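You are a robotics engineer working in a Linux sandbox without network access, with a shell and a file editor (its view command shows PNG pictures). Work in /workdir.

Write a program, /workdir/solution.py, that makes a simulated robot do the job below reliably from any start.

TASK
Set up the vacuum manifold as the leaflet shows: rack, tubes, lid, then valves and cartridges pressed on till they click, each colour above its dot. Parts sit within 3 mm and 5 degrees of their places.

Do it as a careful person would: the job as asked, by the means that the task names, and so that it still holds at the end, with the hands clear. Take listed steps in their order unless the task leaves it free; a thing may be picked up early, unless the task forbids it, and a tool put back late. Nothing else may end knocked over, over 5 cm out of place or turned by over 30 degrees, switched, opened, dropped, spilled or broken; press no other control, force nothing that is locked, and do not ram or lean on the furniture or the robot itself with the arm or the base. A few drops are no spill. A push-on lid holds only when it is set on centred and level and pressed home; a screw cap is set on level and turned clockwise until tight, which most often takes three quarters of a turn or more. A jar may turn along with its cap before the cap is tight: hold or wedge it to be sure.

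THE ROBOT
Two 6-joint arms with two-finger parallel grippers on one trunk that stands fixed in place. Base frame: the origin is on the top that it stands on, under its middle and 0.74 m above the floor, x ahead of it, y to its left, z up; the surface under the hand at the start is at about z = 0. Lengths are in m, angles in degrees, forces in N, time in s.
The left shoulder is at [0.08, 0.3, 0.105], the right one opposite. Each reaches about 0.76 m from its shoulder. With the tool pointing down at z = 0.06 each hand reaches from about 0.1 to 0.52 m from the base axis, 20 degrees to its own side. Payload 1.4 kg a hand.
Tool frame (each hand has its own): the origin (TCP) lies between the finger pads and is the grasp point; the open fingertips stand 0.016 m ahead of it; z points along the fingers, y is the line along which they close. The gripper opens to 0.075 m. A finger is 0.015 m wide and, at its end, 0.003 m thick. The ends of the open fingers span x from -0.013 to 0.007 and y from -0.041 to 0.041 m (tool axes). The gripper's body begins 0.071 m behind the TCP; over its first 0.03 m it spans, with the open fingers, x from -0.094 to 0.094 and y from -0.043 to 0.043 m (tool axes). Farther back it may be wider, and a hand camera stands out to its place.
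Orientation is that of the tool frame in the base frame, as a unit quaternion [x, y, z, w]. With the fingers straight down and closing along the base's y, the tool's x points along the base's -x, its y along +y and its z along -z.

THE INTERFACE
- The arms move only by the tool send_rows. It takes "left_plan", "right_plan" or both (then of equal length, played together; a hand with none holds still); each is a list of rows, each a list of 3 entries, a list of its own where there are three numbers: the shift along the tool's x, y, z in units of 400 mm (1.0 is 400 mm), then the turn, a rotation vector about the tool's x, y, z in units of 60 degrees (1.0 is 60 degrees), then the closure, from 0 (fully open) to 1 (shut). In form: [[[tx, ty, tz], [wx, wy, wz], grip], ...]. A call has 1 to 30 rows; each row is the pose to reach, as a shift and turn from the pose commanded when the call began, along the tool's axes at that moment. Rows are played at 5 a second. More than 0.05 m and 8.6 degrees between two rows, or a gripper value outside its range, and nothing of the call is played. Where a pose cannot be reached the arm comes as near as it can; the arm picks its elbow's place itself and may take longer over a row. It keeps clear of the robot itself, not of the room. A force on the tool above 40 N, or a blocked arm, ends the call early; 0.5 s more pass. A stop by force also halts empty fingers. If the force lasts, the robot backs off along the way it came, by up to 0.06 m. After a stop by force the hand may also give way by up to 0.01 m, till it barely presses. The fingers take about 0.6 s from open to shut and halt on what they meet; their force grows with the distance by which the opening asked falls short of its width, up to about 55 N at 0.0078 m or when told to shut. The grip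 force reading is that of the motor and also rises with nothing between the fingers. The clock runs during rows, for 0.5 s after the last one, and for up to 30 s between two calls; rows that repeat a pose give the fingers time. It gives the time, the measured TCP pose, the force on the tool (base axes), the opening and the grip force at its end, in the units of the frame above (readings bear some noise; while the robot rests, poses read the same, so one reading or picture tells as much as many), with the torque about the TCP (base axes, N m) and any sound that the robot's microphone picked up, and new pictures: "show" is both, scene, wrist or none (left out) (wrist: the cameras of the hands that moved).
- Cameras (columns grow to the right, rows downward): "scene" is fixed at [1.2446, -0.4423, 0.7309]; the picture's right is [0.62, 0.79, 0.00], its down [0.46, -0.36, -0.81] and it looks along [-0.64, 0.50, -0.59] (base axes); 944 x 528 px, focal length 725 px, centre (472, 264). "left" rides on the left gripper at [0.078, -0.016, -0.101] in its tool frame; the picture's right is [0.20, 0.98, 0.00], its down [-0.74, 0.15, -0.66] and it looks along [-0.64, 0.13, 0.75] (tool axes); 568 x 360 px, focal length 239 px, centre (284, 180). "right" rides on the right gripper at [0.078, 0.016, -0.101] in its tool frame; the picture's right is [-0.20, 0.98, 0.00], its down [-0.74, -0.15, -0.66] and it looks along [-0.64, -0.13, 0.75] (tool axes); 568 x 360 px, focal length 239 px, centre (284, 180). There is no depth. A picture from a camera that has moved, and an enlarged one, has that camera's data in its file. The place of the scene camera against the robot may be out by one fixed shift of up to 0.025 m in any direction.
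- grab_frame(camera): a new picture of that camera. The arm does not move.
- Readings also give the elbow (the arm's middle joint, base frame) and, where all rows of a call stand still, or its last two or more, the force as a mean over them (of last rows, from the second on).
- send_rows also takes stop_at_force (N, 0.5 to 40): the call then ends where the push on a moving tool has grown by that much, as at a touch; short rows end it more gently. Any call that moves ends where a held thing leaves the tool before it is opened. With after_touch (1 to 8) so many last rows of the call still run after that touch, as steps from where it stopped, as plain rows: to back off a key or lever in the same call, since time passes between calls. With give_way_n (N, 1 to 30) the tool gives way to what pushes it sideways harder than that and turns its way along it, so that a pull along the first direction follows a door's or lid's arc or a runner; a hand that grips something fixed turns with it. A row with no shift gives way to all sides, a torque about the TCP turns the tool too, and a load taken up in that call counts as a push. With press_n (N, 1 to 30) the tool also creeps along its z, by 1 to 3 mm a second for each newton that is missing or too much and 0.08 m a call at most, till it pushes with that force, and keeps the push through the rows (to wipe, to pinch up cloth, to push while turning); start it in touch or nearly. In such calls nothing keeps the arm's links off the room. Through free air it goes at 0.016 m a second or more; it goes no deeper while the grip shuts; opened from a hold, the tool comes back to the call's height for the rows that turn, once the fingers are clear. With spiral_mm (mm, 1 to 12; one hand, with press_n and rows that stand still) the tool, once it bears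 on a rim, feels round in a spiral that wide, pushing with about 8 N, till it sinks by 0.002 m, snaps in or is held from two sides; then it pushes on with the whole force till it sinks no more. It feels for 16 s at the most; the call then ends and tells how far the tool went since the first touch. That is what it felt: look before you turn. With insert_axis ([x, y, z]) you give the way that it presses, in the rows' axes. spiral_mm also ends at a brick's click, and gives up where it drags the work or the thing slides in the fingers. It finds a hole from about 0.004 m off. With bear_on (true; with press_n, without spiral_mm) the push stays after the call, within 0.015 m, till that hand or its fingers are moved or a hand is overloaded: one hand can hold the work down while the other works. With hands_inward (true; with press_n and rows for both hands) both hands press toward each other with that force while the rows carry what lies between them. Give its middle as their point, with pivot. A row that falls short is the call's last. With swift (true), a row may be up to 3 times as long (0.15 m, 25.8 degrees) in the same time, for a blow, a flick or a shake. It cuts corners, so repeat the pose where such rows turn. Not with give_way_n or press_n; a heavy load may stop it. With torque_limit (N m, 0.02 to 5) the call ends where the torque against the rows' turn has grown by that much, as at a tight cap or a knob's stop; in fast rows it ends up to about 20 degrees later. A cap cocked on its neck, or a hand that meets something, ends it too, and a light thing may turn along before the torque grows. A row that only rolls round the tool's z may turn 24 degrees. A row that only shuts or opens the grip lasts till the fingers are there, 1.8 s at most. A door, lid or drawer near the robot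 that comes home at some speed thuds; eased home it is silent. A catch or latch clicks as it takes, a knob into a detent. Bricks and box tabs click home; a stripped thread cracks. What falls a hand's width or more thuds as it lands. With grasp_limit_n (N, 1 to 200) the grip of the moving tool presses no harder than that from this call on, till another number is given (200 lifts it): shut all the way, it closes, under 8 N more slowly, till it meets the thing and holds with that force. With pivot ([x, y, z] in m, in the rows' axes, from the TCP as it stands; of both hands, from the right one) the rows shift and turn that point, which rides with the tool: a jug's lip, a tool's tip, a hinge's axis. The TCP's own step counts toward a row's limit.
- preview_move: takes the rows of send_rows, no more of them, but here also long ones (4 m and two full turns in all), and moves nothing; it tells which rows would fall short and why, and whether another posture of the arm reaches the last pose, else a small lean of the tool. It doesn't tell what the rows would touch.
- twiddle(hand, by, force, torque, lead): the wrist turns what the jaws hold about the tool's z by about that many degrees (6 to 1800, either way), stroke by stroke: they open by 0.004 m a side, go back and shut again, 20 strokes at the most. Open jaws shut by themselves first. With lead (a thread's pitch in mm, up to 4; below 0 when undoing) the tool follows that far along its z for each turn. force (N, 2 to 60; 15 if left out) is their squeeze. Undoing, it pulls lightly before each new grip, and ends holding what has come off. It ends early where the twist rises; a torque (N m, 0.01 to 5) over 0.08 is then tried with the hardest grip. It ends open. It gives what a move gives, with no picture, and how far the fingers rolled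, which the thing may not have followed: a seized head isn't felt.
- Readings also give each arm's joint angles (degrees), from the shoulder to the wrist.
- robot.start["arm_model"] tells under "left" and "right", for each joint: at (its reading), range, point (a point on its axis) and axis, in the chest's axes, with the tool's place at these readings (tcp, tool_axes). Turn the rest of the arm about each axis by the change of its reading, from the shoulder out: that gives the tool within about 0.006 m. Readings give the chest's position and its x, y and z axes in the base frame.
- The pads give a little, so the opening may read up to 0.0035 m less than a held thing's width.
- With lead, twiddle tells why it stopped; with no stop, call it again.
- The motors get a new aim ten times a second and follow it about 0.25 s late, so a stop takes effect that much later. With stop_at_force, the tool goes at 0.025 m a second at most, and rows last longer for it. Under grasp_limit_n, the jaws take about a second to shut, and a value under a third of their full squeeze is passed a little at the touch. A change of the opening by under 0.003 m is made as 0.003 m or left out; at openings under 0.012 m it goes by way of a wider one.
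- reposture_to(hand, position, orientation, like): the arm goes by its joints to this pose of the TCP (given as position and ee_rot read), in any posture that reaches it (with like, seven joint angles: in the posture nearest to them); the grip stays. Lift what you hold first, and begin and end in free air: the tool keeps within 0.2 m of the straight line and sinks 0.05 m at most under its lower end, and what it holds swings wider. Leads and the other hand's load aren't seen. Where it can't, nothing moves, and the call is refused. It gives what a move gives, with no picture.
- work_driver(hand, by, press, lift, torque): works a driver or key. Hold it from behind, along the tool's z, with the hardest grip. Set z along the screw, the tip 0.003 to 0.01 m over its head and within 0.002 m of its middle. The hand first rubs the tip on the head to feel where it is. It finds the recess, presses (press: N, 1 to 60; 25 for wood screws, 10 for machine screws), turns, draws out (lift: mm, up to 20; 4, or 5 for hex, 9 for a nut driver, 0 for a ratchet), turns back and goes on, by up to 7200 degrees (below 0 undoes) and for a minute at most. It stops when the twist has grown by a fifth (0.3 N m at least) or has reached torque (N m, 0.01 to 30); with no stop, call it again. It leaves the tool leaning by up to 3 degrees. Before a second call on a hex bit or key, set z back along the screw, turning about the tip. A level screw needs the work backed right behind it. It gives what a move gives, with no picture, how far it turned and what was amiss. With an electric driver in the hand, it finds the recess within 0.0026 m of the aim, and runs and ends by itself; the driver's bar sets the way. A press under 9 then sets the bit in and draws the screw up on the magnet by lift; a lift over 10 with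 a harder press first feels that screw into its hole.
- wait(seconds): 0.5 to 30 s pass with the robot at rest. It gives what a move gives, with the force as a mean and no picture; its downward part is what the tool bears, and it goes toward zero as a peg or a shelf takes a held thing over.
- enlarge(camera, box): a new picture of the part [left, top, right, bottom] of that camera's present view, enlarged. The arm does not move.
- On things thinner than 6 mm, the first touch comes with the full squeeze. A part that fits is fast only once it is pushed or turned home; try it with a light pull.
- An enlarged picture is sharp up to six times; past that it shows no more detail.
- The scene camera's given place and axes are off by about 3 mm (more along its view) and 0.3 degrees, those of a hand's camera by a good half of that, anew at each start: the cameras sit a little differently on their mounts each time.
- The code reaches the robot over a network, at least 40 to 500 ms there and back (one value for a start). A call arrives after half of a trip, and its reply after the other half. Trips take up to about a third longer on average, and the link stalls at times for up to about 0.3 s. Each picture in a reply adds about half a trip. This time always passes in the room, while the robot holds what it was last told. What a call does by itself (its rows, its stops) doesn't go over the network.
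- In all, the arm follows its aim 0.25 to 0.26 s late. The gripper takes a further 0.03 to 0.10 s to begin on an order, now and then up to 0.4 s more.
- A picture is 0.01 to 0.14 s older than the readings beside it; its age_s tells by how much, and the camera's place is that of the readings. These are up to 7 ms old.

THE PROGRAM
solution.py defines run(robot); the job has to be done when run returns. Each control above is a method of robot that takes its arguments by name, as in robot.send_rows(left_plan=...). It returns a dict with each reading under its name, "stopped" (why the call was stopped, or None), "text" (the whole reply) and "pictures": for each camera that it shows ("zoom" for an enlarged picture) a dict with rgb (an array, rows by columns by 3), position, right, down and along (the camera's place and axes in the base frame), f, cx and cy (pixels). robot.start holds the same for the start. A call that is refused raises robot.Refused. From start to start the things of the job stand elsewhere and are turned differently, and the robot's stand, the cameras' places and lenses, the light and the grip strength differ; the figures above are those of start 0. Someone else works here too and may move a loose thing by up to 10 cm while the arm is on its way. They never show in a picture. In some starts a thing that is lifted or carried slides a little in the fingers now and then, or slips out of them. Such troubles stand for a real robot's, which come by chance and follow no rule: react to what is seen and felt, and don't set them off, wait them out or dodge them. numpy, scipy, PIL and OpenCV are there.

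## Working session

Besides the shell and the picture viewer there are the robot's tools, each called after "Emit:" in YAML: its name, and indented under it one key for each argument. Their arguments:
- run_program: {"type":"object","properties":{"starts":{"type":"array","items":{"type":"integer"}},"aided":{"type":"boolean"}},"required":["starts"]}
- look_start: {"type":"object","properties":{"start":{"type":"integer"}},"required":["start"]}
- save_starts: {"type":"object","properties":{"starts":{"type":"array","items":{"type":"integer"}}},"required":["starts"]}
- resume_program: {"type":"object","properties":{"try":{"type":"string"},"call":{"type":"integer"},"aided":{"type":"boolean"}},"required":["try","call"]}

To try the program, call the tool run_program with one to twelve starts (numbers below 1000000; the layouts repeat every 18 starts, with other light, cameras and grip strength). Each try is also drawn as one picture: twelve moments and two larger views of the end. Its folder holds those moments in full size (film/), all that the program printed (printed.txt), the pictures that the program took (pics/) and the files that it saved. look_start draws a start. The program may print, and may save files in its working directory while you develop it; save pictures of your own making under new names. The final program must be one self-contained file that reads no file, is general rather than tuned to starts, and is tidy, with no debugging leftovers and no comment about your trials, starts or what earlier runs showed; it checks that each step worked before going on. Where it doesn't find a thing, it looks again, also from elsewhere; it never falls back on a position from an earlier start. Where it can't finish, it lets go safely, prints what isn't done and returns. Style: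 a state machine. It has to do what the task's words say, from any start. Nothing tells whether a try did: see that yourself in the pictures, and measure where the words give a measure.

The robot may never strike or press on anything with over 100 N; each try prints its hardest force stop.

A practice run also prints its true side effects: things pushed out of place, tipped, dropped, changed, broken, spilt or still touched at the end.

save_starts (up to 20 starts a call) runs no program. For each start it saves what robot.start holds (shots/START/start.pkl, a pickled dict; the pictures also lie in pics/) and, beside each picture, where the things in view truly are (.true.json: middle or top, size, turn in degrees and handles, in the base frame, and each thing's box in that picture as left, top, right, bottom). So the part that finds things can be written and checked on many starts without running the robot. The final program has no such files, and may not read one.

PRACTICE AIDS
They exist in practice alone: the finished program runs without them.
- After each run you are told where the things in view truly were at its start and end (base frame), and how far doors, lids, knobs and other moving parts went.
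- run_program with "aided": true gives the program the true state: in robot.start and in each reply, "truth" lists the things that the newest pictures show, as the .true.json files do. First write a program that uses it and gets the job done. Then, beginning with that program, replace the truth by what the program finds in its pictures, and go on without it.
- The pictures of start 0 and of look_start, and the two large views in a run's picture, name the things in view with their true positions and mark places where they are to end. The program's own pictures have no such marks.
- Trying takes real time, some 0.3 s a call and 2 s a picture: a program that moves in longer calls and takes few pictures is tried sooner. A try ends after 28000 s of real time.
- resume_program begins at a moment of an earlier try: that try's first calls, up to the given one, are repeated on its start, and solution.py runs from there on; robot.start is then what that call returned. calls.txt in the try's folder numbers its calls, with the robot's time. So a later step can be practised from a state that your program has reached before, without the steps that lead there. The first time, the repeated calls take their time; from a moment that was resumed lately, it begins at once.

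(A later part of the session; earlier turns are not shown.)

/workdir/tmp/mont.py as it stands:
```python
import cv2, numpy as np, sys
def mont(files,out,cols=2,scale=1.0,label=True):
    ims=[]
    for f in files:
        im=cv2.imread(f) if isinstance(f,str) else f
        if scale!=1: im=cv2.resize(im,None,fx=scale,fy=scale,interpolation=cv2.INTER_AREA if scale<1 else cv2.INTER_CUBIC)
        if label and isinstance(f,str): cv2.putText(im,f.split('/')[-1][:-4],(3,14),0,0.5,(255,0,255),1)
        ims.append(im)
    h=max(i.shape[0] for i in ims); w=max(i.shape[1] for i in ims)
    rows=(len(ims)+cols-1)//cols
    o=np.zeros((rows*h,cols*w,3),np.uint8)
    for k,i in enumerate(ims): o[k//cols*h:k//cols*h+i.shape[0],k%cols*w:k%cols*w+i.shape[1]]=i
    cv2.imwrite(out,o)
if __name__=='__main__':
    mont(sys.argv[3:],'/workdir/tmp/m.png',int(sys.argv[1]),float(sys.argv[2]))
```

View /workdir/tmp/m1.png

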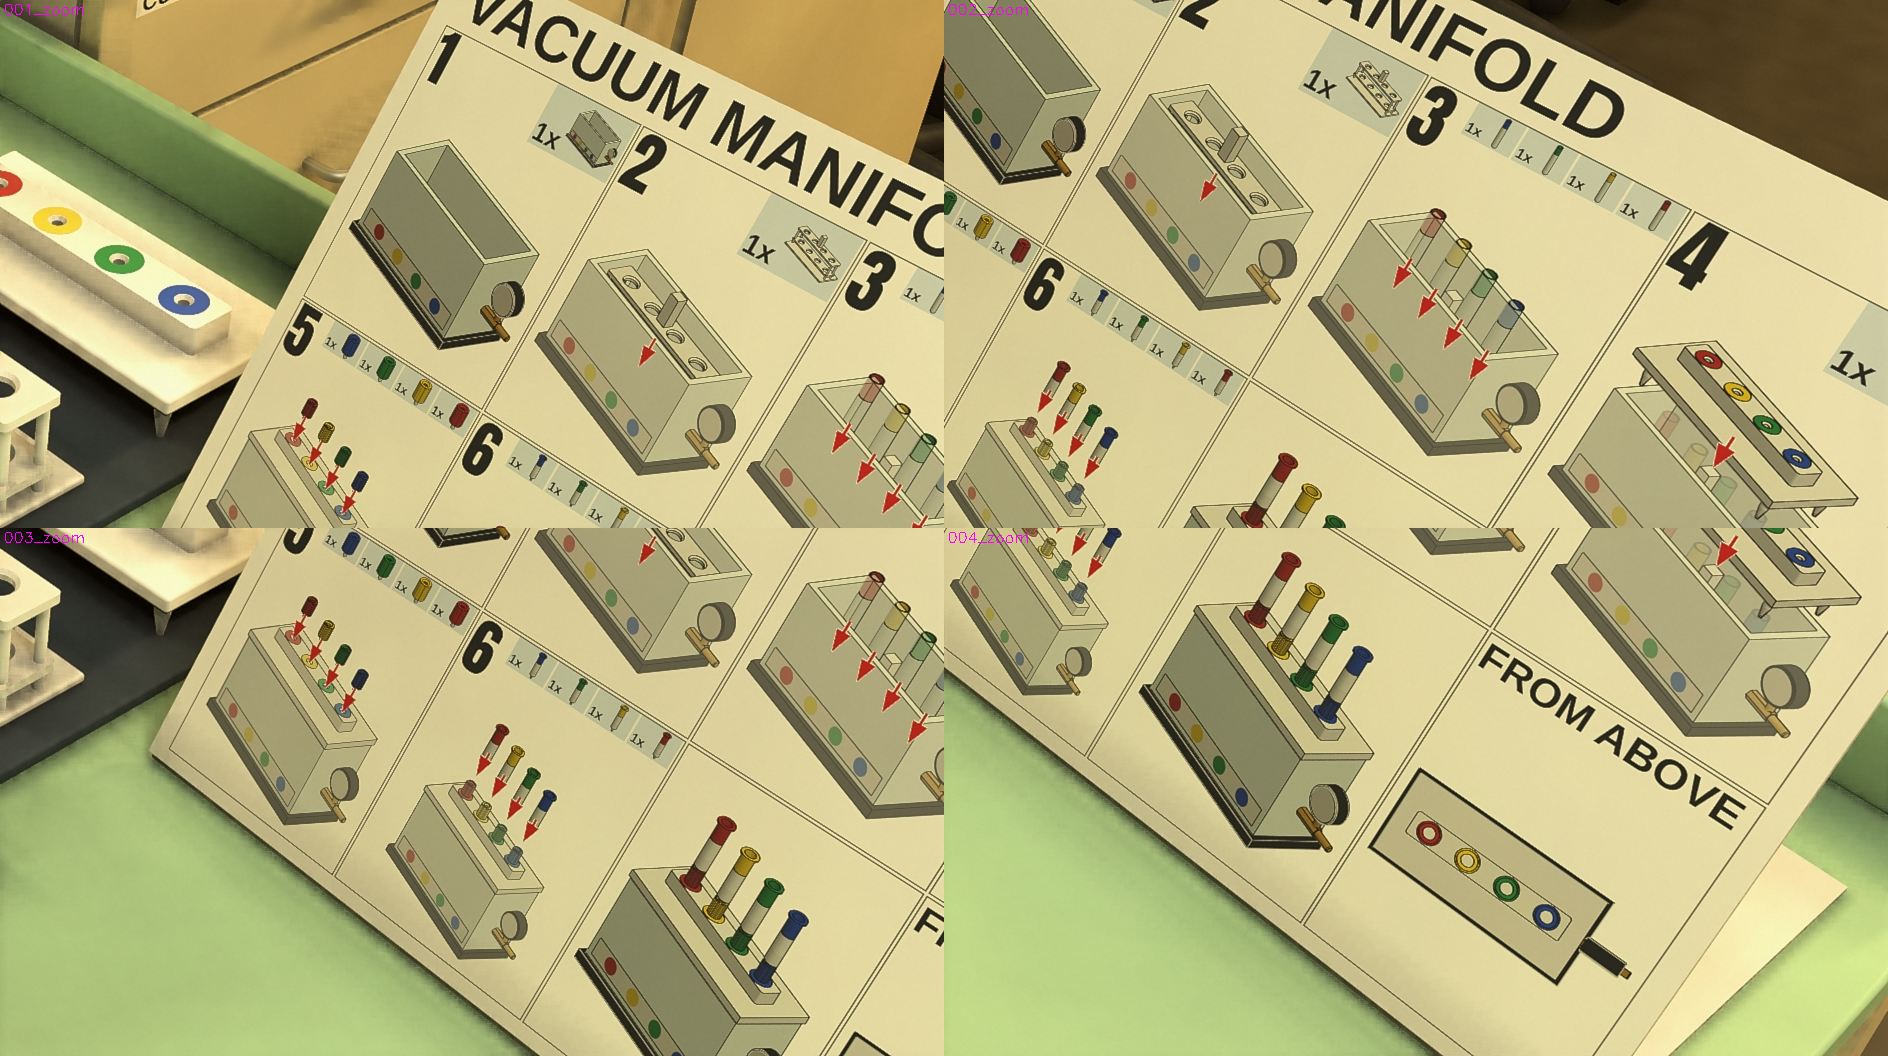

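View /workdir/tmp/m.png

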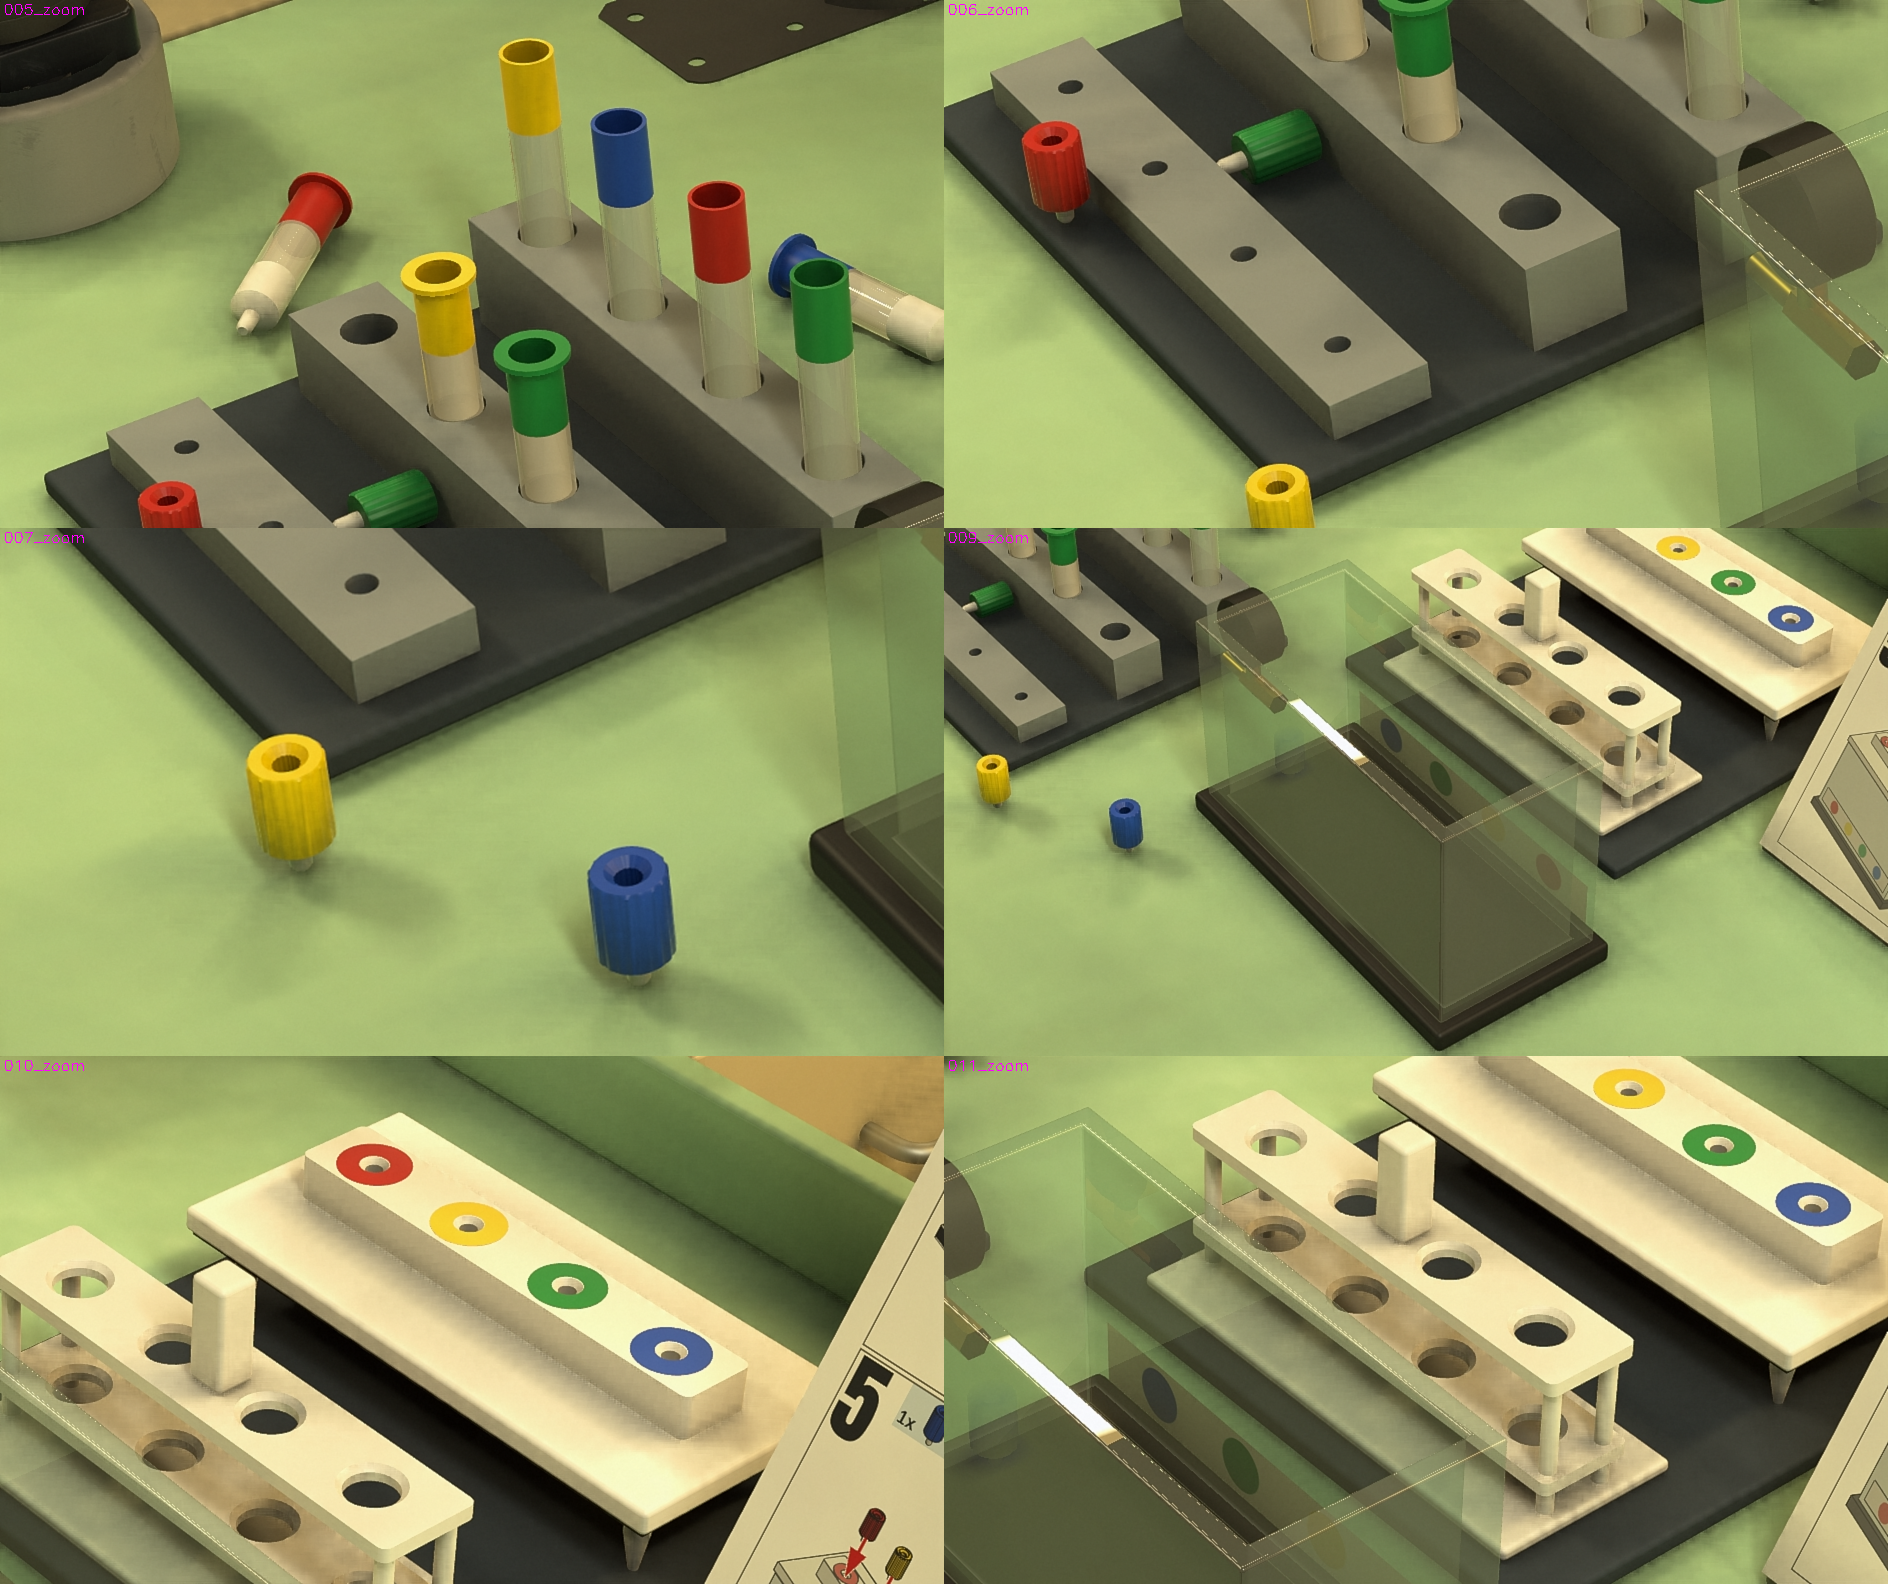

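```bash
cd /workdir && mkdir -p dev && cat > dev/kin.py <<'E'
import numpy as np
from scipy.spatial.transform import Rotation as Rot
SIDE={'left':1,'right':-1}
L1,L2,BEND,L3=0.264,0.25224,np.arctan2(0.06,0.245),0.074
TCP=np.array([0.044,0,0.1664])
LO=np.radians([-148,-88,2,-88,-88,-118]); HI=np.radians([148,118,175,88,88,118])
def rx(a): c,s=np.cos(a),np.sin(a); return np.array([[1,0,0],[0,c,-s],[0,s,c]])
def ry(a): c,s=np.cos(a),np.sin(a); return np.array([[c,0,s],[0,1,0],[-s,0,c]])
def rz(a): c,s=np.cos(a),np.sin(a); return np.array([[c,-s,0],[s,c,0],[0,0,1]])
def T(R=np.eye(3),p=(0,0,0)):
    M=np.eye(4); M[:3,:3]=R; M[:3,3]=p; return M
def inv(M): return T(M[:3,:3].T,-M[:3,:3].T@M[:3,3])
def qread(r,h):
    a=np.radians(r[h+'_joint angles']); s=SIDE[h]
    return np.array([-s*a[0],a[1],a[3],a[4],-s*(a[5]-np.pi/2),-s*a[6]])
def frames(h,q):
    F=[T(rz(q[0]),(0.06,0.3*SIDE[h],0.105))]
    F.append(F[-1]@T(ry(q[1]),(0.02,0,0)))
    F.append(F[-1]@T(ry(q[2]),(0,0,L1)))
    F.append(F[-1]@T(ry(q[3]),(-0.06,0,0.245)))
    F.append(F[-1]@T(rx(q[4]),(0,0,L3)))
    F.append(F[-1]@T(rz(q[5])))
    F.append(F[-1]@T(p=TCP))
    return F
def fk(h,q): return frames(h,q)[-1]
def ik(h,M):
    R=M[:3,:3]; w=M[:3,3]-R@TCP-np.array([0.06,0.3*SIDE[h],0.105])
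    q1=np.arctan2(w[1],w[0]); R1=rz(-q1)@R; z=R1[:,2]
    q5=-np.arcsin(np.clip(z[1],-1,1)); ph=np.arctan2(z[0],z[2])%(2*np.pi)
    r=np.hypot(w[0],w[1])-0.02-L3*np.sin(ph); u=w[2]-L3*np.cos(ph)
    c=(r*r+u*u-L1*L1-L2*L2)/(2*L1*L2)
    if abs(c)>1: return None
    e=np.arccos(c); q2=np.arctan2(r,u)-np.arctan2(L2*np.sin(e),L1+L2*np.cos(e)); q3=e+BEND
    R6=(ry(ph)@rx(q5)).T@R1
    return np.array([q1,q2,q3,ph-q2-q3,q5,np.arctan2(R6[1,0],R6[0,0])])
def ok(q,m=0): return q is not None and np.all(q>LO+m) and np.all(q<HI-m)
def tool(p,az,tilt,roll=0):
    return T(rz(np.radians(az))@ry(np.pi-np.radians(tilt))@rz(np.radians(roll)),p)
def pread(r,h): return T(Rot.from_quat(r[h+'_ee_rot']).as_matrix(),r[h+'_position'])
E
cat > dev/rb.py <<'E'
import numpy as np, pickle, time
from kin import *
class RB:
    def __init__(s,robot):
        s.r=robot; s.last=robot.start; s.log=[]; s.n=0
        s.cmd={h:pread(s.last,h) for h in SIDE}; s.grip={h:0.0 for h in SIDE}
        s.rec('start',{},robot.start)
    def rec(s,name,kw,r):
        d={k:v for k,v in r.items() if k!='pictures'}
        d['pictures']={c:{k:v for k,v in p.items() if k!='rgb'} for c,p in r.get('pictures',{}).items()}
        s.log.append(dict(n=s.n,name=name,kw=kw,r=d,cmd={h:s.cmd[h].copy() for h in SIDE},t=time.time()))
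    def call(s,name,**kw):
        s.n+=1
        r=getattr(s.r,name)(**kw); s.rec(name,kw,r)
        if 'left_position' in r: s.last=r
        return r
    def save(s): pickle.dump(s.log,open('log.pkl','wb'))
    def rows(s,plans,**kw):
        n=max(len(p) for p in plans.values()); a={}
        for h,P in plans.items():
            P=list(P)+[P[-1]]*(n-len(P)); rows=[]
            for M in P:
                D=inv(s.cmd[h])@M
                rows.append([list(D[:3,3]/0.4),list(Rot.from_matrix(D[:3,:3]).as_rotvec()/np.radians(60)),s.grip[h]])
            a[h+'_plan']=rows; s.cmd[h]=P[-1].copy()
        return s.call('send_rows',**a,**kw)
    def jpath(s,h,M):
        q0=ik(h,s.cmd[h]); q1=ik(h,M); assert ok(q1),(h,M,q1)
        n=1
        while True:
            P=[fk(h,q0+(q1-q0)*k/n) for k in range(n+1)]
            D=[inv(a)@b for a,b in zip(P,P[1:])]
            if max(np.linalg.norm(d[:3,3]) for d in D)<0.04 and max(Rot.from_matrix(d[:3,:3]).magnitude() for d in D)<np.radians(8): return P[1:]
            n+=1
    def go(s,goals,**kw):
        P={h:s.jpath(h,M) for h,M in goals.items()}
        while max(len(p) for p in P.values())>30:
            s.rows({h:p[:30] for h,p in P.items()}); P={h:(p[30:] or p[-1:]) for h,p in P.items()}
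        r=s.rows(P,**kw)
        if r['stopped']: print('STOP',s.n,r['stopped'])
        return r
    def zoom(s,cam,pic,p,z=6):
        d=np.array(p)-pic['position']; k=pic['f']/(d@pic['along']); u=pic['cx']+k*d@pic['right']; v=pic['cy']+k*d@pic['down']
        W,H=2*pic['cx'],2*pic['cy']; w,h=W/z/2,H/z/2
        u=np.clip(u,w,W-w); v=np.clip(v,h,H-h)
        return s.call('enlarge',camera=cam,box=[int(u-w),int(v-h),int(u+w),int(v+h)])
E
cd dev && python3 -c "
from kin import *
import pickle
np.set_printoptions(precision=4,suppress=True,linewidth=150)
for i in (0,1,7):
  d=pickle.load(open(f'../shots/{i}/start.pkl','rb'))
  for h in SIDE:
    q=qread({h+'_joint angles':d['arm_model'][h]['at']},h); M=fk(h,q); P=pread(d,h); D=inv(M)@P
    p=d['pictures'][h]; C=inv(M)@T(np.array([p['right'],p['down'],p['along']]).T,p['position'])
    print(P[:3,3],D[:3,3],Rot.from_matrix(D[:3,:3]).as_rotvec(degrees=True),np.abs(ik(h,M)-q).max().round(5),C[:3,3],Rot.from_matrix(C[:3,:3]).as_rotvec(degrees=True))
for z in (0.02,0.1,0.165,0.22,0.25):
    o=[]
    for t in (-30,0,15,30,45,60,75,90):
        rs=[r for r in np.arange(0.1,0.8,0.005) if ok(ik('left',tool((0.06+r,0.3,z),0,t)),0.03) and ik('left',tool((0.06+r,0.3,z),0,t))[2]>np.radians(28)]
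        o.append(f'{t}:{rs[0]:.2f}-{rs[-1]:.3f}' if rs else f'{t}:-')
    print(z,*o)
"
cd .. && cat > solution.py <<'E'
import sys; sys.path.insert(0,'/workdir/dev')
from rb import *
def run(robot):
    b=RB(robot); sc=robot.start['pictures']['scene']
    try:
        b.go({'left':tool((0.40,0.29,0.22),0,30),'right':tool((0.40,-0.29,0.22),0,30)})
        r=b.go({'left':tool((0.33,0.10,0.25),-60,50),'right':tool((0.55,-0.17,0.25),0,90)},show='both')
        b.zoom('scene',sc,(0.45,-0.17,0.25),2.5)
        b.zoom('left',r['pictures']['left'],(0.45,-0.17,0.26),1.8)
        b.grip['right']=0.8
        for roll in (90,45,-45,-90):
            M=tool((0.55,-0.17,0.25),0,90); q=ik('right',M); q[5]+=np.radians(roll); 
            if not ok(q): continue
            r=b.go({'right':fk('right',q)},show='wrist')
            b.zoom('scene',sc,(0.45,-0.17,0.29),2.5)
            b.zoom('left',b.log[2]['r']['pictures']['left'],(0.45,-0.17,0.29),1.8)
        M=tool((0.58,-0.12,0.25),30,70); b.go({'right':M}); q0=ik('right',M)
        for j in range(6):
            for a in [0.3,0.6,0.9,1.2,1.8,2.4,3.0,3.0,2.7,2.4,2.1,1.8,1.5,1.2,0.6,0,-1,-2,-1,0]:
                q=q0.copy(); q[j]+=np.radians(a); b.rows({'right':[fk('right',q)]})
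        for k in range(3): b.call('wait',seconds=3)
    finally: b.save()
E
```

```text
[0.3973 0.2943 0.1142] [ 0.0001  0.0002 -0.    ] [-0.0289 -0.0195 -0.0309] 0.0 [ 0.0779 -0.0165 -0.1018] [-34.2663 -27.9751  74.7619]
[ 0.3978 -0.2948  0.122 ] [ 0.     -0.0001 -0.0002] [0.0866 0.0036 0.0786] 0.0 [ 0.0781  0.0157 -0.102 ] [-29.4125 -36.2529  96.8596]
[0.3974 0.2941 0.1147] [ 0.     -0.0001 -0.0002] [ 0.0501 -0.0012 -0.049 ] 0.0 [ 0.078  -0.0155 -0.1017] [-34.3161 -27.9456  74.6909]
[ 0.3976 -0.2946  0.1223] [-0.     -0.0001 -0.0001] [ 0.0397 -0.0818 -0.0188] 0.0 [ 0.0776  0.0168 -0.1026] [-29.4978 -36.2451  96.7767]
[0.3977 0.2935 0.12  ] [-0.0002 -0.0002 -0.0003] [0.0156 0.0095 0.0194] 0.0 [ 0.0767 -0.0162 -0.1019] [-34.4134 -27.988   74.6833]
[ 0.3998 -0.2943  0.1267] [-0.     -0.0001 -0.0002] [ 0.021   0.088  -0.0167] 0.0 [ 0.077   0.0158 -0.1026] [-29.5761 -36.2589  96.8049]
0.02 -30:0.10-0.280 0:0.10-0.460 15:0.10-0.525 30:0.10-0.590 45:0.13-0.655 60:0.27-0.710 75:0.34-0.750 90:0.51-0.770
0.1 -30:- 0:0.10-0.405 15:0.10-0.490 30:0.10-0.560 45:0.10-0.630 60:0.16-0.690 75:0.22-0.740 90:0.35-0.770
0.165 -30:- 0:0.17-0.285 15:0.10-0.440 30:0.10-0.520 45:0.10-0.595 60:0.13-0.665 75:0.19-0.725 90:0.24-0.760
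0.22 -30:- 0:- 15:0.19-0.345 30:0.11-0.480 45:0.10-0.560 60:0.13-0.635 75:0.15-0.700 90:0.21-0.745
0.25 -30:- 0:- 15:- 30:0.14-0.450 45:0.10-0.535 60:0.13-0.615 75:0.15-0.685 90:0.19-0.735
```

Emit:
run_program:
  starts: [1,2]

```text
start 1: the program ran to its end; ended at 122 s after 140 calls; force stops 0; side effects: none; picture: runs/003_start1/film.png
truly, at the start (base frame, m): manifold tank middle [0.59, 0.001, 0.062], turned -6.0 degrees; collection rack middle [0.515, 0.132, 0.057], turned 178.0 degrees; manifold lid middle [0.548, 0.361, 0.031], turned -1.0 degrees; red collection tube middle [0.316, 0.082, 0.058], turned 0.0 degrees; yellow collection tube middle [0.212, 0.082, 0.058], turned 0.0 degrees; green collection tube middle [0.368, 0.082, 0.058], turned 0.0 degrees; blue collection tube middle [0.264, 0.082, 0.058], turned 0.0 degrees; red flow valve middle [0.264, -0.042, 0.027], turned 0.0 degrees; red extraction cartridge middle [0.347, -0.117, 0.009], turned -55.0 degrees; yellow flow valve middle [0.396, -0.119, 0.008], turned 136.0 degrees; yellow extraction cartridge middle [0.264, 0.02, 0.045], turned 0.0 degrees; green flow valve middle [0.243, -0.098, 0.015], turned -78.0 degrees; green extraction cartridge middle [0.316, 0.02, 0.045], turned 0.0 degrees; blue flow valve middle [0.151, 0.143, 0.015], turned -114.0 degrees; blue extraction cartridge middle [0.257, 0.223, 0.009], turned -68.0 degrees; lid board middle [0.55, 0.24, 0.004], turned 0.0 degrees
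truly, at the end (base frame, m): manifold tank middle [0.59, 0.001, 0.062], turned -6.0 degrees; collection rack middle [0.515, 0.132, 0.057], turned 178.0 degrees; manifold lid middle [0.548, 0.361, 0.031], turned -1.0 degrees; red collection tube middle [0.316, 0.082, 0.058], turned 0.0 degrees; green collection tube middle [0.368, 0.082, 0.058], turned 0.0 degrees; red flow valve middle [0.264, -0.042, 0.027], turned 0.0 degrees; red extraction cartridge middle [0.347, -0.117, 0.009], turned -55.0 degrees; yellow flow valve middle [0.396, -0.119, 0.008], turned 136.0 degrees; green flow valve middle [0.243, -0.098, 0.015], turned -78.0 degrees; blue extraction cartridge middle [0.257, 0.223, 0.009], turned -68.0 degrees; cartridge board middle [0.29, 0.02, 0.023], turned 0.0 degrees; lid board middle [0.55, 0.24, 0.004], turned 0.0 degrees

start 2: the program ran to its end; ended at 127 s after 140 calls; force stops 0; side effects: none; picture: runs/003_start2/film.png
truly, at the start (base frame, m): manifold tank middle [0.662, -0.051, 0.062], turned 3.0 degrees; collection rack middle [0.6, 0.143, 0.057], turned 109.0 degrees; manifold lid middle [0.525, 0.338, 0.031], turned 172.0 degrees; red collection tube middle [0.316, 0.082, 0.058], turned 0.0 degrees; yellow collection tube middle [0.212, 0.082, 0.058], turned 0.0 degrees; green collection tube middle [0.368, 0.082, 0.058], turned 0.0 degrees; blue collection tube middle [0.264, 0.082, 0.058], turned 0.0 degrees; red flow valve middle [0.28, -0.01, 0.016], turned 4.0 degrees; red extraction cartridge middle [0.123, 0.056, 0.009], turned 36.0 degrees; yellow flow valve middle [0.346, -0.101, 0.008], turned 4.0 degrees; yellow extraction cartridge middle [0.264, 0.02, 0.045], turned 0.0 degrees;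 green flow valve middle [0.237, -0.089, 0.015], turned 2.0 degrees; green extraction cartridge middle [0.316, 0.02, 0.045], turned 0.0 degrees; blue flow valve middle [0.334, 0.262, 0.015], turned 144.0 degrees; blue extraction cartridge middle [0.152, 0.102, 0.009], turned 6.0 degrees; lid board middle [0.554, 0.222, 0.004], turned -3.0 degrees
truly, at the end (base frame, m): manifold tank middle [0.662, -0.051, 0.062], turned 3.0 degrees; collection rack middle [0.6, 0.143, 0.057], turned 109.0 degrees; manifold lid middle [0.525, 0.338, 0.031], turned 172.0 degrees; red collection tube middle [0.316, 0.082, 0.058], turned 0.0 degrees; yellow collection tube middle [0.212, 0.082, 0.058], turned 0.0 degrees; green collection tube middle [0.368, 0.082, 0.058], turned 0.0 degrees; blue collection tube middle [0.264, 0.082, 0.058], turned 0.0 degrees; red flow valve middle [0.28, -0.01, 0.016], turned 4.0 degrees; yellow flow valve middle [0.346, -0.101, 0.008], turned 4.0 degrees; green flow valve middle [0.237, -0.089, 0.015], turned 2.0 degrees; blue flow valve middle [0.334, 0.262, 0.015], turned 144.0 degrees; cartridge board middle [0.29, 0.02, 0.023], turned 0.0 degrees; lid board middle [0.554, 0.222, 0.004], turned -3.0 degrees
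```

```bash
ls /workdir/runs
```

```text
002_start0
003_start1
003_start2
```

```bash
cd /workdir && ls runs/003_start1/pics/*.png | xargs -n1 basename | tr '\n' ' '; cat > tmp/an1.py <<'E'
import sys; sys.path.insert(0,'/workdir/dev')
from kin import *
import pickle
np.set_printoptions(precision=2,suppress=True,linewidth=170)
for run in ('003_start1','003_start2'):
    L=pickle.load(open(f'runs/{run}/log.pkl','rb'))
    print(run,L[0]['t']%10000,L[-1]['t']%10000, 'per small call',(L[-4]['t']-L[-104]['t'])/100)
    S=[l for l in L if l['name']=='send_rows']
    for l in S[:-120]:
        print(l['n'],'q',np.degrees(qread(l['r'],'right')),'err',np.degrees(qread(l['r'],'right')-ik('right',l['cmd']['right'])),(pread(l['r'],'right')-l['cmd']['right'])[:3,3]*1000,l['r']['right_wrist_force'])
    q0=ik('right',S[-121]['cmd']['right'])
    print('cmd',np.array([0.3,0.6,0.9,1.2,1.8,2.4,3.0,3.0,2.7,2.4,2.1,1.8,1.5,1.2,0.6,0,-1,-2,-1,0]))
    for j in range(6):
        print('q',j,np.array([np.degrees(qread(l['r'],'right')-q0)[j] for l in S[-120:][20*j:20*j+20]]))
    for l in L[-4:]: print(np.degrees(qread(l['r'],'right')-q0),l['r']['right_position'],l['r']['right_wrist_force'])
E
python3 tmp/an1.py; python3 tmp/mont.py 2 1 runs/003_start1/pics/003_zoom.png runs/003_start1/pics/006_zoom.png runs/003_start1/pics/012_zoom.png runs/003_start1/pics/015_zoom.png
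```

```text
000_left.png 000_right.png 000_scene.png 002_left.png 002_right.png 002_scene.png 003_zoom.png 004_zoom.png 005_right.png 006_zoom.png 007_zoom.png 008_right.png 010_zoom.png 011_zoom.png 012_right.png 013_zoom.png 014_zoom.png 015_right.png 017_zoom.png 018_zoom.png 003_start1 151.38787174224854 295.1613190174103 per small call 0.8221436476707459
1 q [ 1.6  0.3 84.1 66.6  0.2  1.2] err [-0.34  0.46 -1.04  1.57 -0.77 -0.48] [-3.  -0.1  0.9] [2.4, -0.9, 4.0]
2 q [ 21.8   2.3 117.  -27.2  20.8   0.5] err [-0.09 -0.69 -0.98  3.77 -1.09  0.5 ] [-2.4  1.4 -1.8] [-0.3, -0.3, 1.6]
5 q [ 21.7   2.3 117.2 -30.2  21.5  88. ] err [-0.19 -0.69 -0.78  0.77 -0.39 -2.  ] [-1.  -1.   7.4] [1.5, 0.0, 1.3]
8 q [ 21.7   2.3 117.2 -30.1  21.5  47.2] err [-0.19 -0.69 -0.78  0.87 -0.39  2.2 ] [-0.8   0.39  9.71] [0.2, -0.8, 1.4]
11 q [ 21.7   2.4 117.3 -30.1  21.6 -42.8] err [-0.19 -0.59 -0.68  0.87 -0.29  2.2 ] [-0.5   0.41  6.51] [-0.5, 0.4, 1.0]
14 q [ 21.7   2.4 117.3 -30.2  21.6 -87.8] err [-0.19 -0.59 -0.68  0.77 -0.29  2.2 ] [-0.8 -0.9  5.7] [-0.2, 0.8, 1.9]
17 q [ 15.8  14.7  85.5   8.8 -12.5  -7. ] err [ 0.42 -0.98  0.85 -1.49  1.22 -1.9 ] [ 0.1 -1.4  7.2] [-4.9, -1.3, -2.9]
cmd [ 0.3  0.6  0.9  1.2  1.8  2.4  3.   3.   2.7  2.4  2.1  1.8  1.5  1.2  0.6  0.  -1.  -2.  -1.   0. ]
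q 0 [ 0.42  0.62  0.72  0.72  1.52  2.12  2.82  2.82  2.72  2.52  2.42  2.22  1.92  1.62  0.92  0.32 -0.68 -1.58 -1.28 -0.28]
q 1 [-0.78 -0.58 -0.28 -0.08  0.82  1.12  1.92  2.02  2.02  1.92  1.92  1.92  1.92  1.92  1.92  1.62  0.52 -0.48 -0.48 -0.48]
q 2 [ 0.35  0.35  0.35  0.55  1.25  1.65  2.45  2.45  2.45  2.45  2.45  2.45  2.15  2.15  1.75  1.05 -0.35 -0.95 -0.95 -0.95]
q 3 [-0.19 -0.09 -0.09  0.71  0.71  1.21  1.61  1.61  1.81  1.91  1.91  1.91  1.91  1.91  1.71  0.91  0.21 -0.39 -0.89 -0.69]
q 4 [ 0.32  0.42  0.62  0.52  0.92  1.52  2.12  2.22  2.22  2.22  2.22  2.12  2.12  1.82  1.32  1.02  0.22 -0.88 -1.18 -0.78]
q 5 [-0.1  0.1  0.2  0.4  1.1  1.9  2.1  2.4  2.5  2.5  2.4  2.4  2.1  1.8  1.5  0.7 -0.1 -1.1 -1.3 -0.7]
[-0.08 -0.28 -0.15 -0.39 -0.38 -0.7 ] [0.5803, -0.1201, 0.2554] [0.4, -0.4, 0.0]
[-0.08 -0.28 -0.15 -0.39 -0.38 -0.5 ] [0.5802, -0.12, 0.2551] [-0.8, -0.2, 0.6]
[-0.08 -0.28 -0.15 -0.39 -0.38 -0.5 ] [0.5803, -0.12, 0.255] [-0.9, 0.0, -0.6]
[-0.08 -0.28 -0.15 -0.39 -0.38 -0.5 ] [0.5802, -0.1199, 0.2548] [-1.1, 0.6, 0.0]
003_start2 149.5098216533661 287.4007797241211 per small call 0.8130693817138672
1 q [ 1.4  0.3 83.8 66.9  0.   1. ] err [-0.54  0.46 -1.34  1.87 -0.97 -0.68] [-3.1 -1.1  2.7] [0.7, -0.5, 3.4]
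2 q [ 21.7   2.2 116.8 -26.7  20.4   0.7] err [-0.19 -0.79 -1.18  4.27 -1.49  0.7 ] [-2.7  2.3 -0.4] [0.9, 1.1, 1.9]
5 q [ 21.7   2.3 117.1 -30.2  21.6  87.7] err [-0.19 -0.69 -0.88  0.77 -0.29 -2.3 ] [-1.1 -0.9  8.7] [0.6, 0.4, 1.8]
8 q [ 21.7   2.5 117.1 -30.2  21.5  47.1] err [-0.19 -0.49 -0.88  0.77 -0.39  2.1 ] [0.   0.19 9.31] [-0.1, 0.7, 1.5]
11 q [ 21.6   2.5 117.2 -30.2  21.5 -42.7] err [-0.29 -0.49 -0.78  0.77 -0.39  2.3 ] [0.1  0.01 6.01] [0.5, 0.3, 1.8]
14 q [ 21.7   2.5 117.2 -30.2  21.5 -87.9] err [-0.19 -0.49 -0.78  0.77 -0.39  2.1 ] [ 0.  -1.1  5.2] [0.5, 0.5, 1.4]
17 q [ 15.6  15.   84.9   9.1 -12.4  -7. ] err [ 0.22 -0.68  0.25 -1.19  1.32 -1.9 ] [ 2.  -2.4  8.7] [-4.3, -0.9, -1.6]
cmd [ 0.3  0.6  0.9  1.2  1.8  2.4  3.   3.   2.7  2.4  2.1  1.8  1.5  1.2  0.6  0.  -1.  -2.  -1.   0. ]
q 0 [ 0.32  0.52  0.62  0.92  1.52  2.22  2.82  2.82  2.72  2.52  2.32  2.02  1.72  1.42  0.82  0.22 -0.78 -1.78 -1.28 -0.18]
q 1 [-0.48 -0.48 -0.18 -0.08  0.62  1.52  1.92  2.02  2.02  2.02  2.02  1.92  1.92  1.92  1.82  1.72  0.42 -0.48 -0.58 -0.48]
q 2 [ 0.15  0.05  0.15  0.15  0.55  1.25  1.75  1.75  1.75  1.85  1.75  1.75  1.75  1.75  1.75  0.95  0.05 -1.15 -1.05 -0.65]
q 3 [-0.19 -0.19 -0.19  0.41  0.61  1.11  1.71  1.71  1.91  2.01  1.91  2.01  1.91  1.91  1.81  1.21  0.41 -0.39 -0.49 -0.39]
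q 4 [ 0.32  0.32  0.42  0.42  0.82  1.42  2.02  2.42  2.42  2.32  2.32  2.22  2.22  1.92  1.52  0.82 -0.08 -0.88 -0.98 -0.58]
q 5 [-0.1 -0.   0.2  0.4  1.3  1.6  2.5  2.6  2.6  2.6  2.6  2.2  2.1  1.8  1.3  0.7 -0.3 -1.3 -1.4 -0.6]
[ 0.02 -0.28 -0.05 -0.39 -0.28 -0.6 ] [0.5801, -0.1197, 0.2546] [0.2, -0.6, 0.3]
[ 0.02 -0.28 -0.05 -0.29 -0.28 -0.4 ] [0.5801, -0.1196, 0.2545] [-2.0, -1.1, 0.2]
[ 0.02 -0.28 -0.05 -0.29 -0.18 -0.4 ] [0.5799, -0.1196, 0.2544] [-0.7, -1.0, -0.7]
[ 0.02 -0.28 -0.05 -0.29 -0.18 -0.4 ] [0.5799, -0.1195, 0.2542] [-1.2, -0.3, -0.4][ WARN:0@0.039] global loadsave.cpp:275 findDecoder imread_('runs/003_start1/pics/012_zoom.png'): can't open/read file: check file path/integrity
[ WARN:0@0.039] global loadsave.cpp:275 findDecoder imread_('runs/003_start1/pics/015_zoom.png'): can't open/read file: check file path/integrity
Traceback (most recent call last):
  File "/workdir/tmp/mont.py", line 15, in <module>
    mont(sys.argv[3:],'/workdir/tmp/m.png',int(sys.argv[1]),float(sys.argv[2]))
    ~~~~^^^^^^^^^^^^^^^^^^^^^^^^^^^^^^^^^^^^^^^^^^^^^^^^^^^^^^^^^^^^^^^^^^^^^^^
  File "/workdir/tmp/mont.py", line 9, in mont
    h=max(i.shape[0] for i in ims); w=max(i.shape[1] for i in ims)
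  File "/workdir/tmp/mont.py", line 9, in <genexpr>
    h=max(i.shape[0] for i in ims); w=max(i.shape[1] for i in ims)
          ^^^^^^^
AttributeError: 'NoneType' object has no attribute 'shape'
```

View /workdir/tmp/m.png

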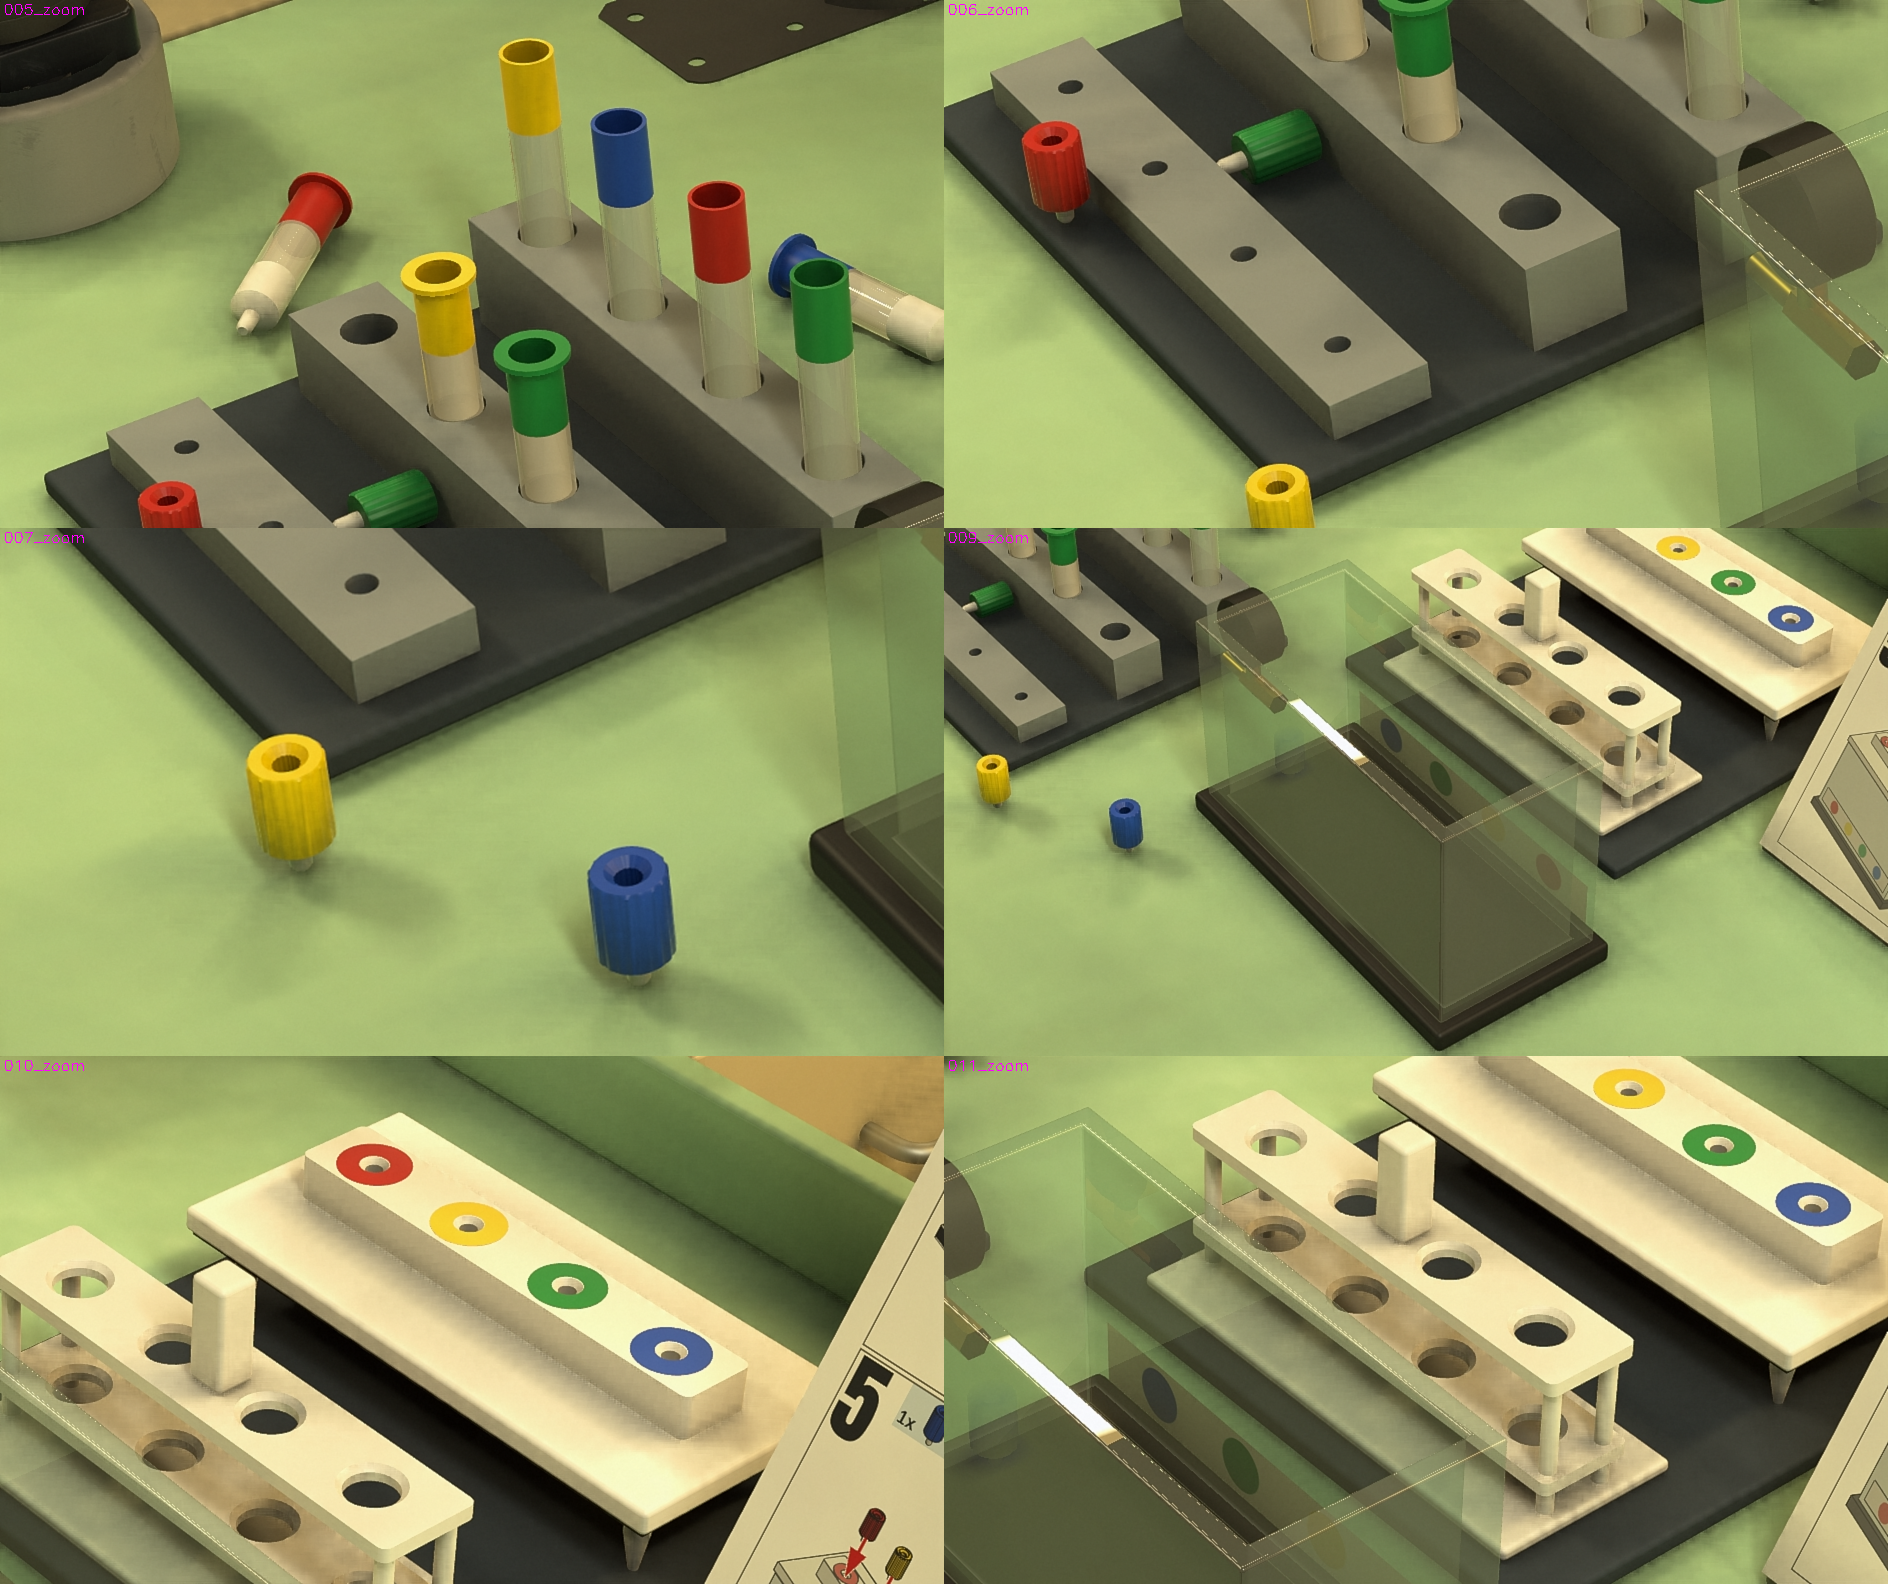

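```bash
cd /workdir && python3 tmp/mont.py 2 0.9 runs/003_start1/pics/0{03,06,13,17}_zoom.png; cp tmp/m.png tmp/m1.png; python3 tmp/mont.py 3 1 runs/003_start1/pics/0{04,07,11,14,18}_zoom.png runs/003_start1/pics/005_right.png
```

```text
(no output)
```

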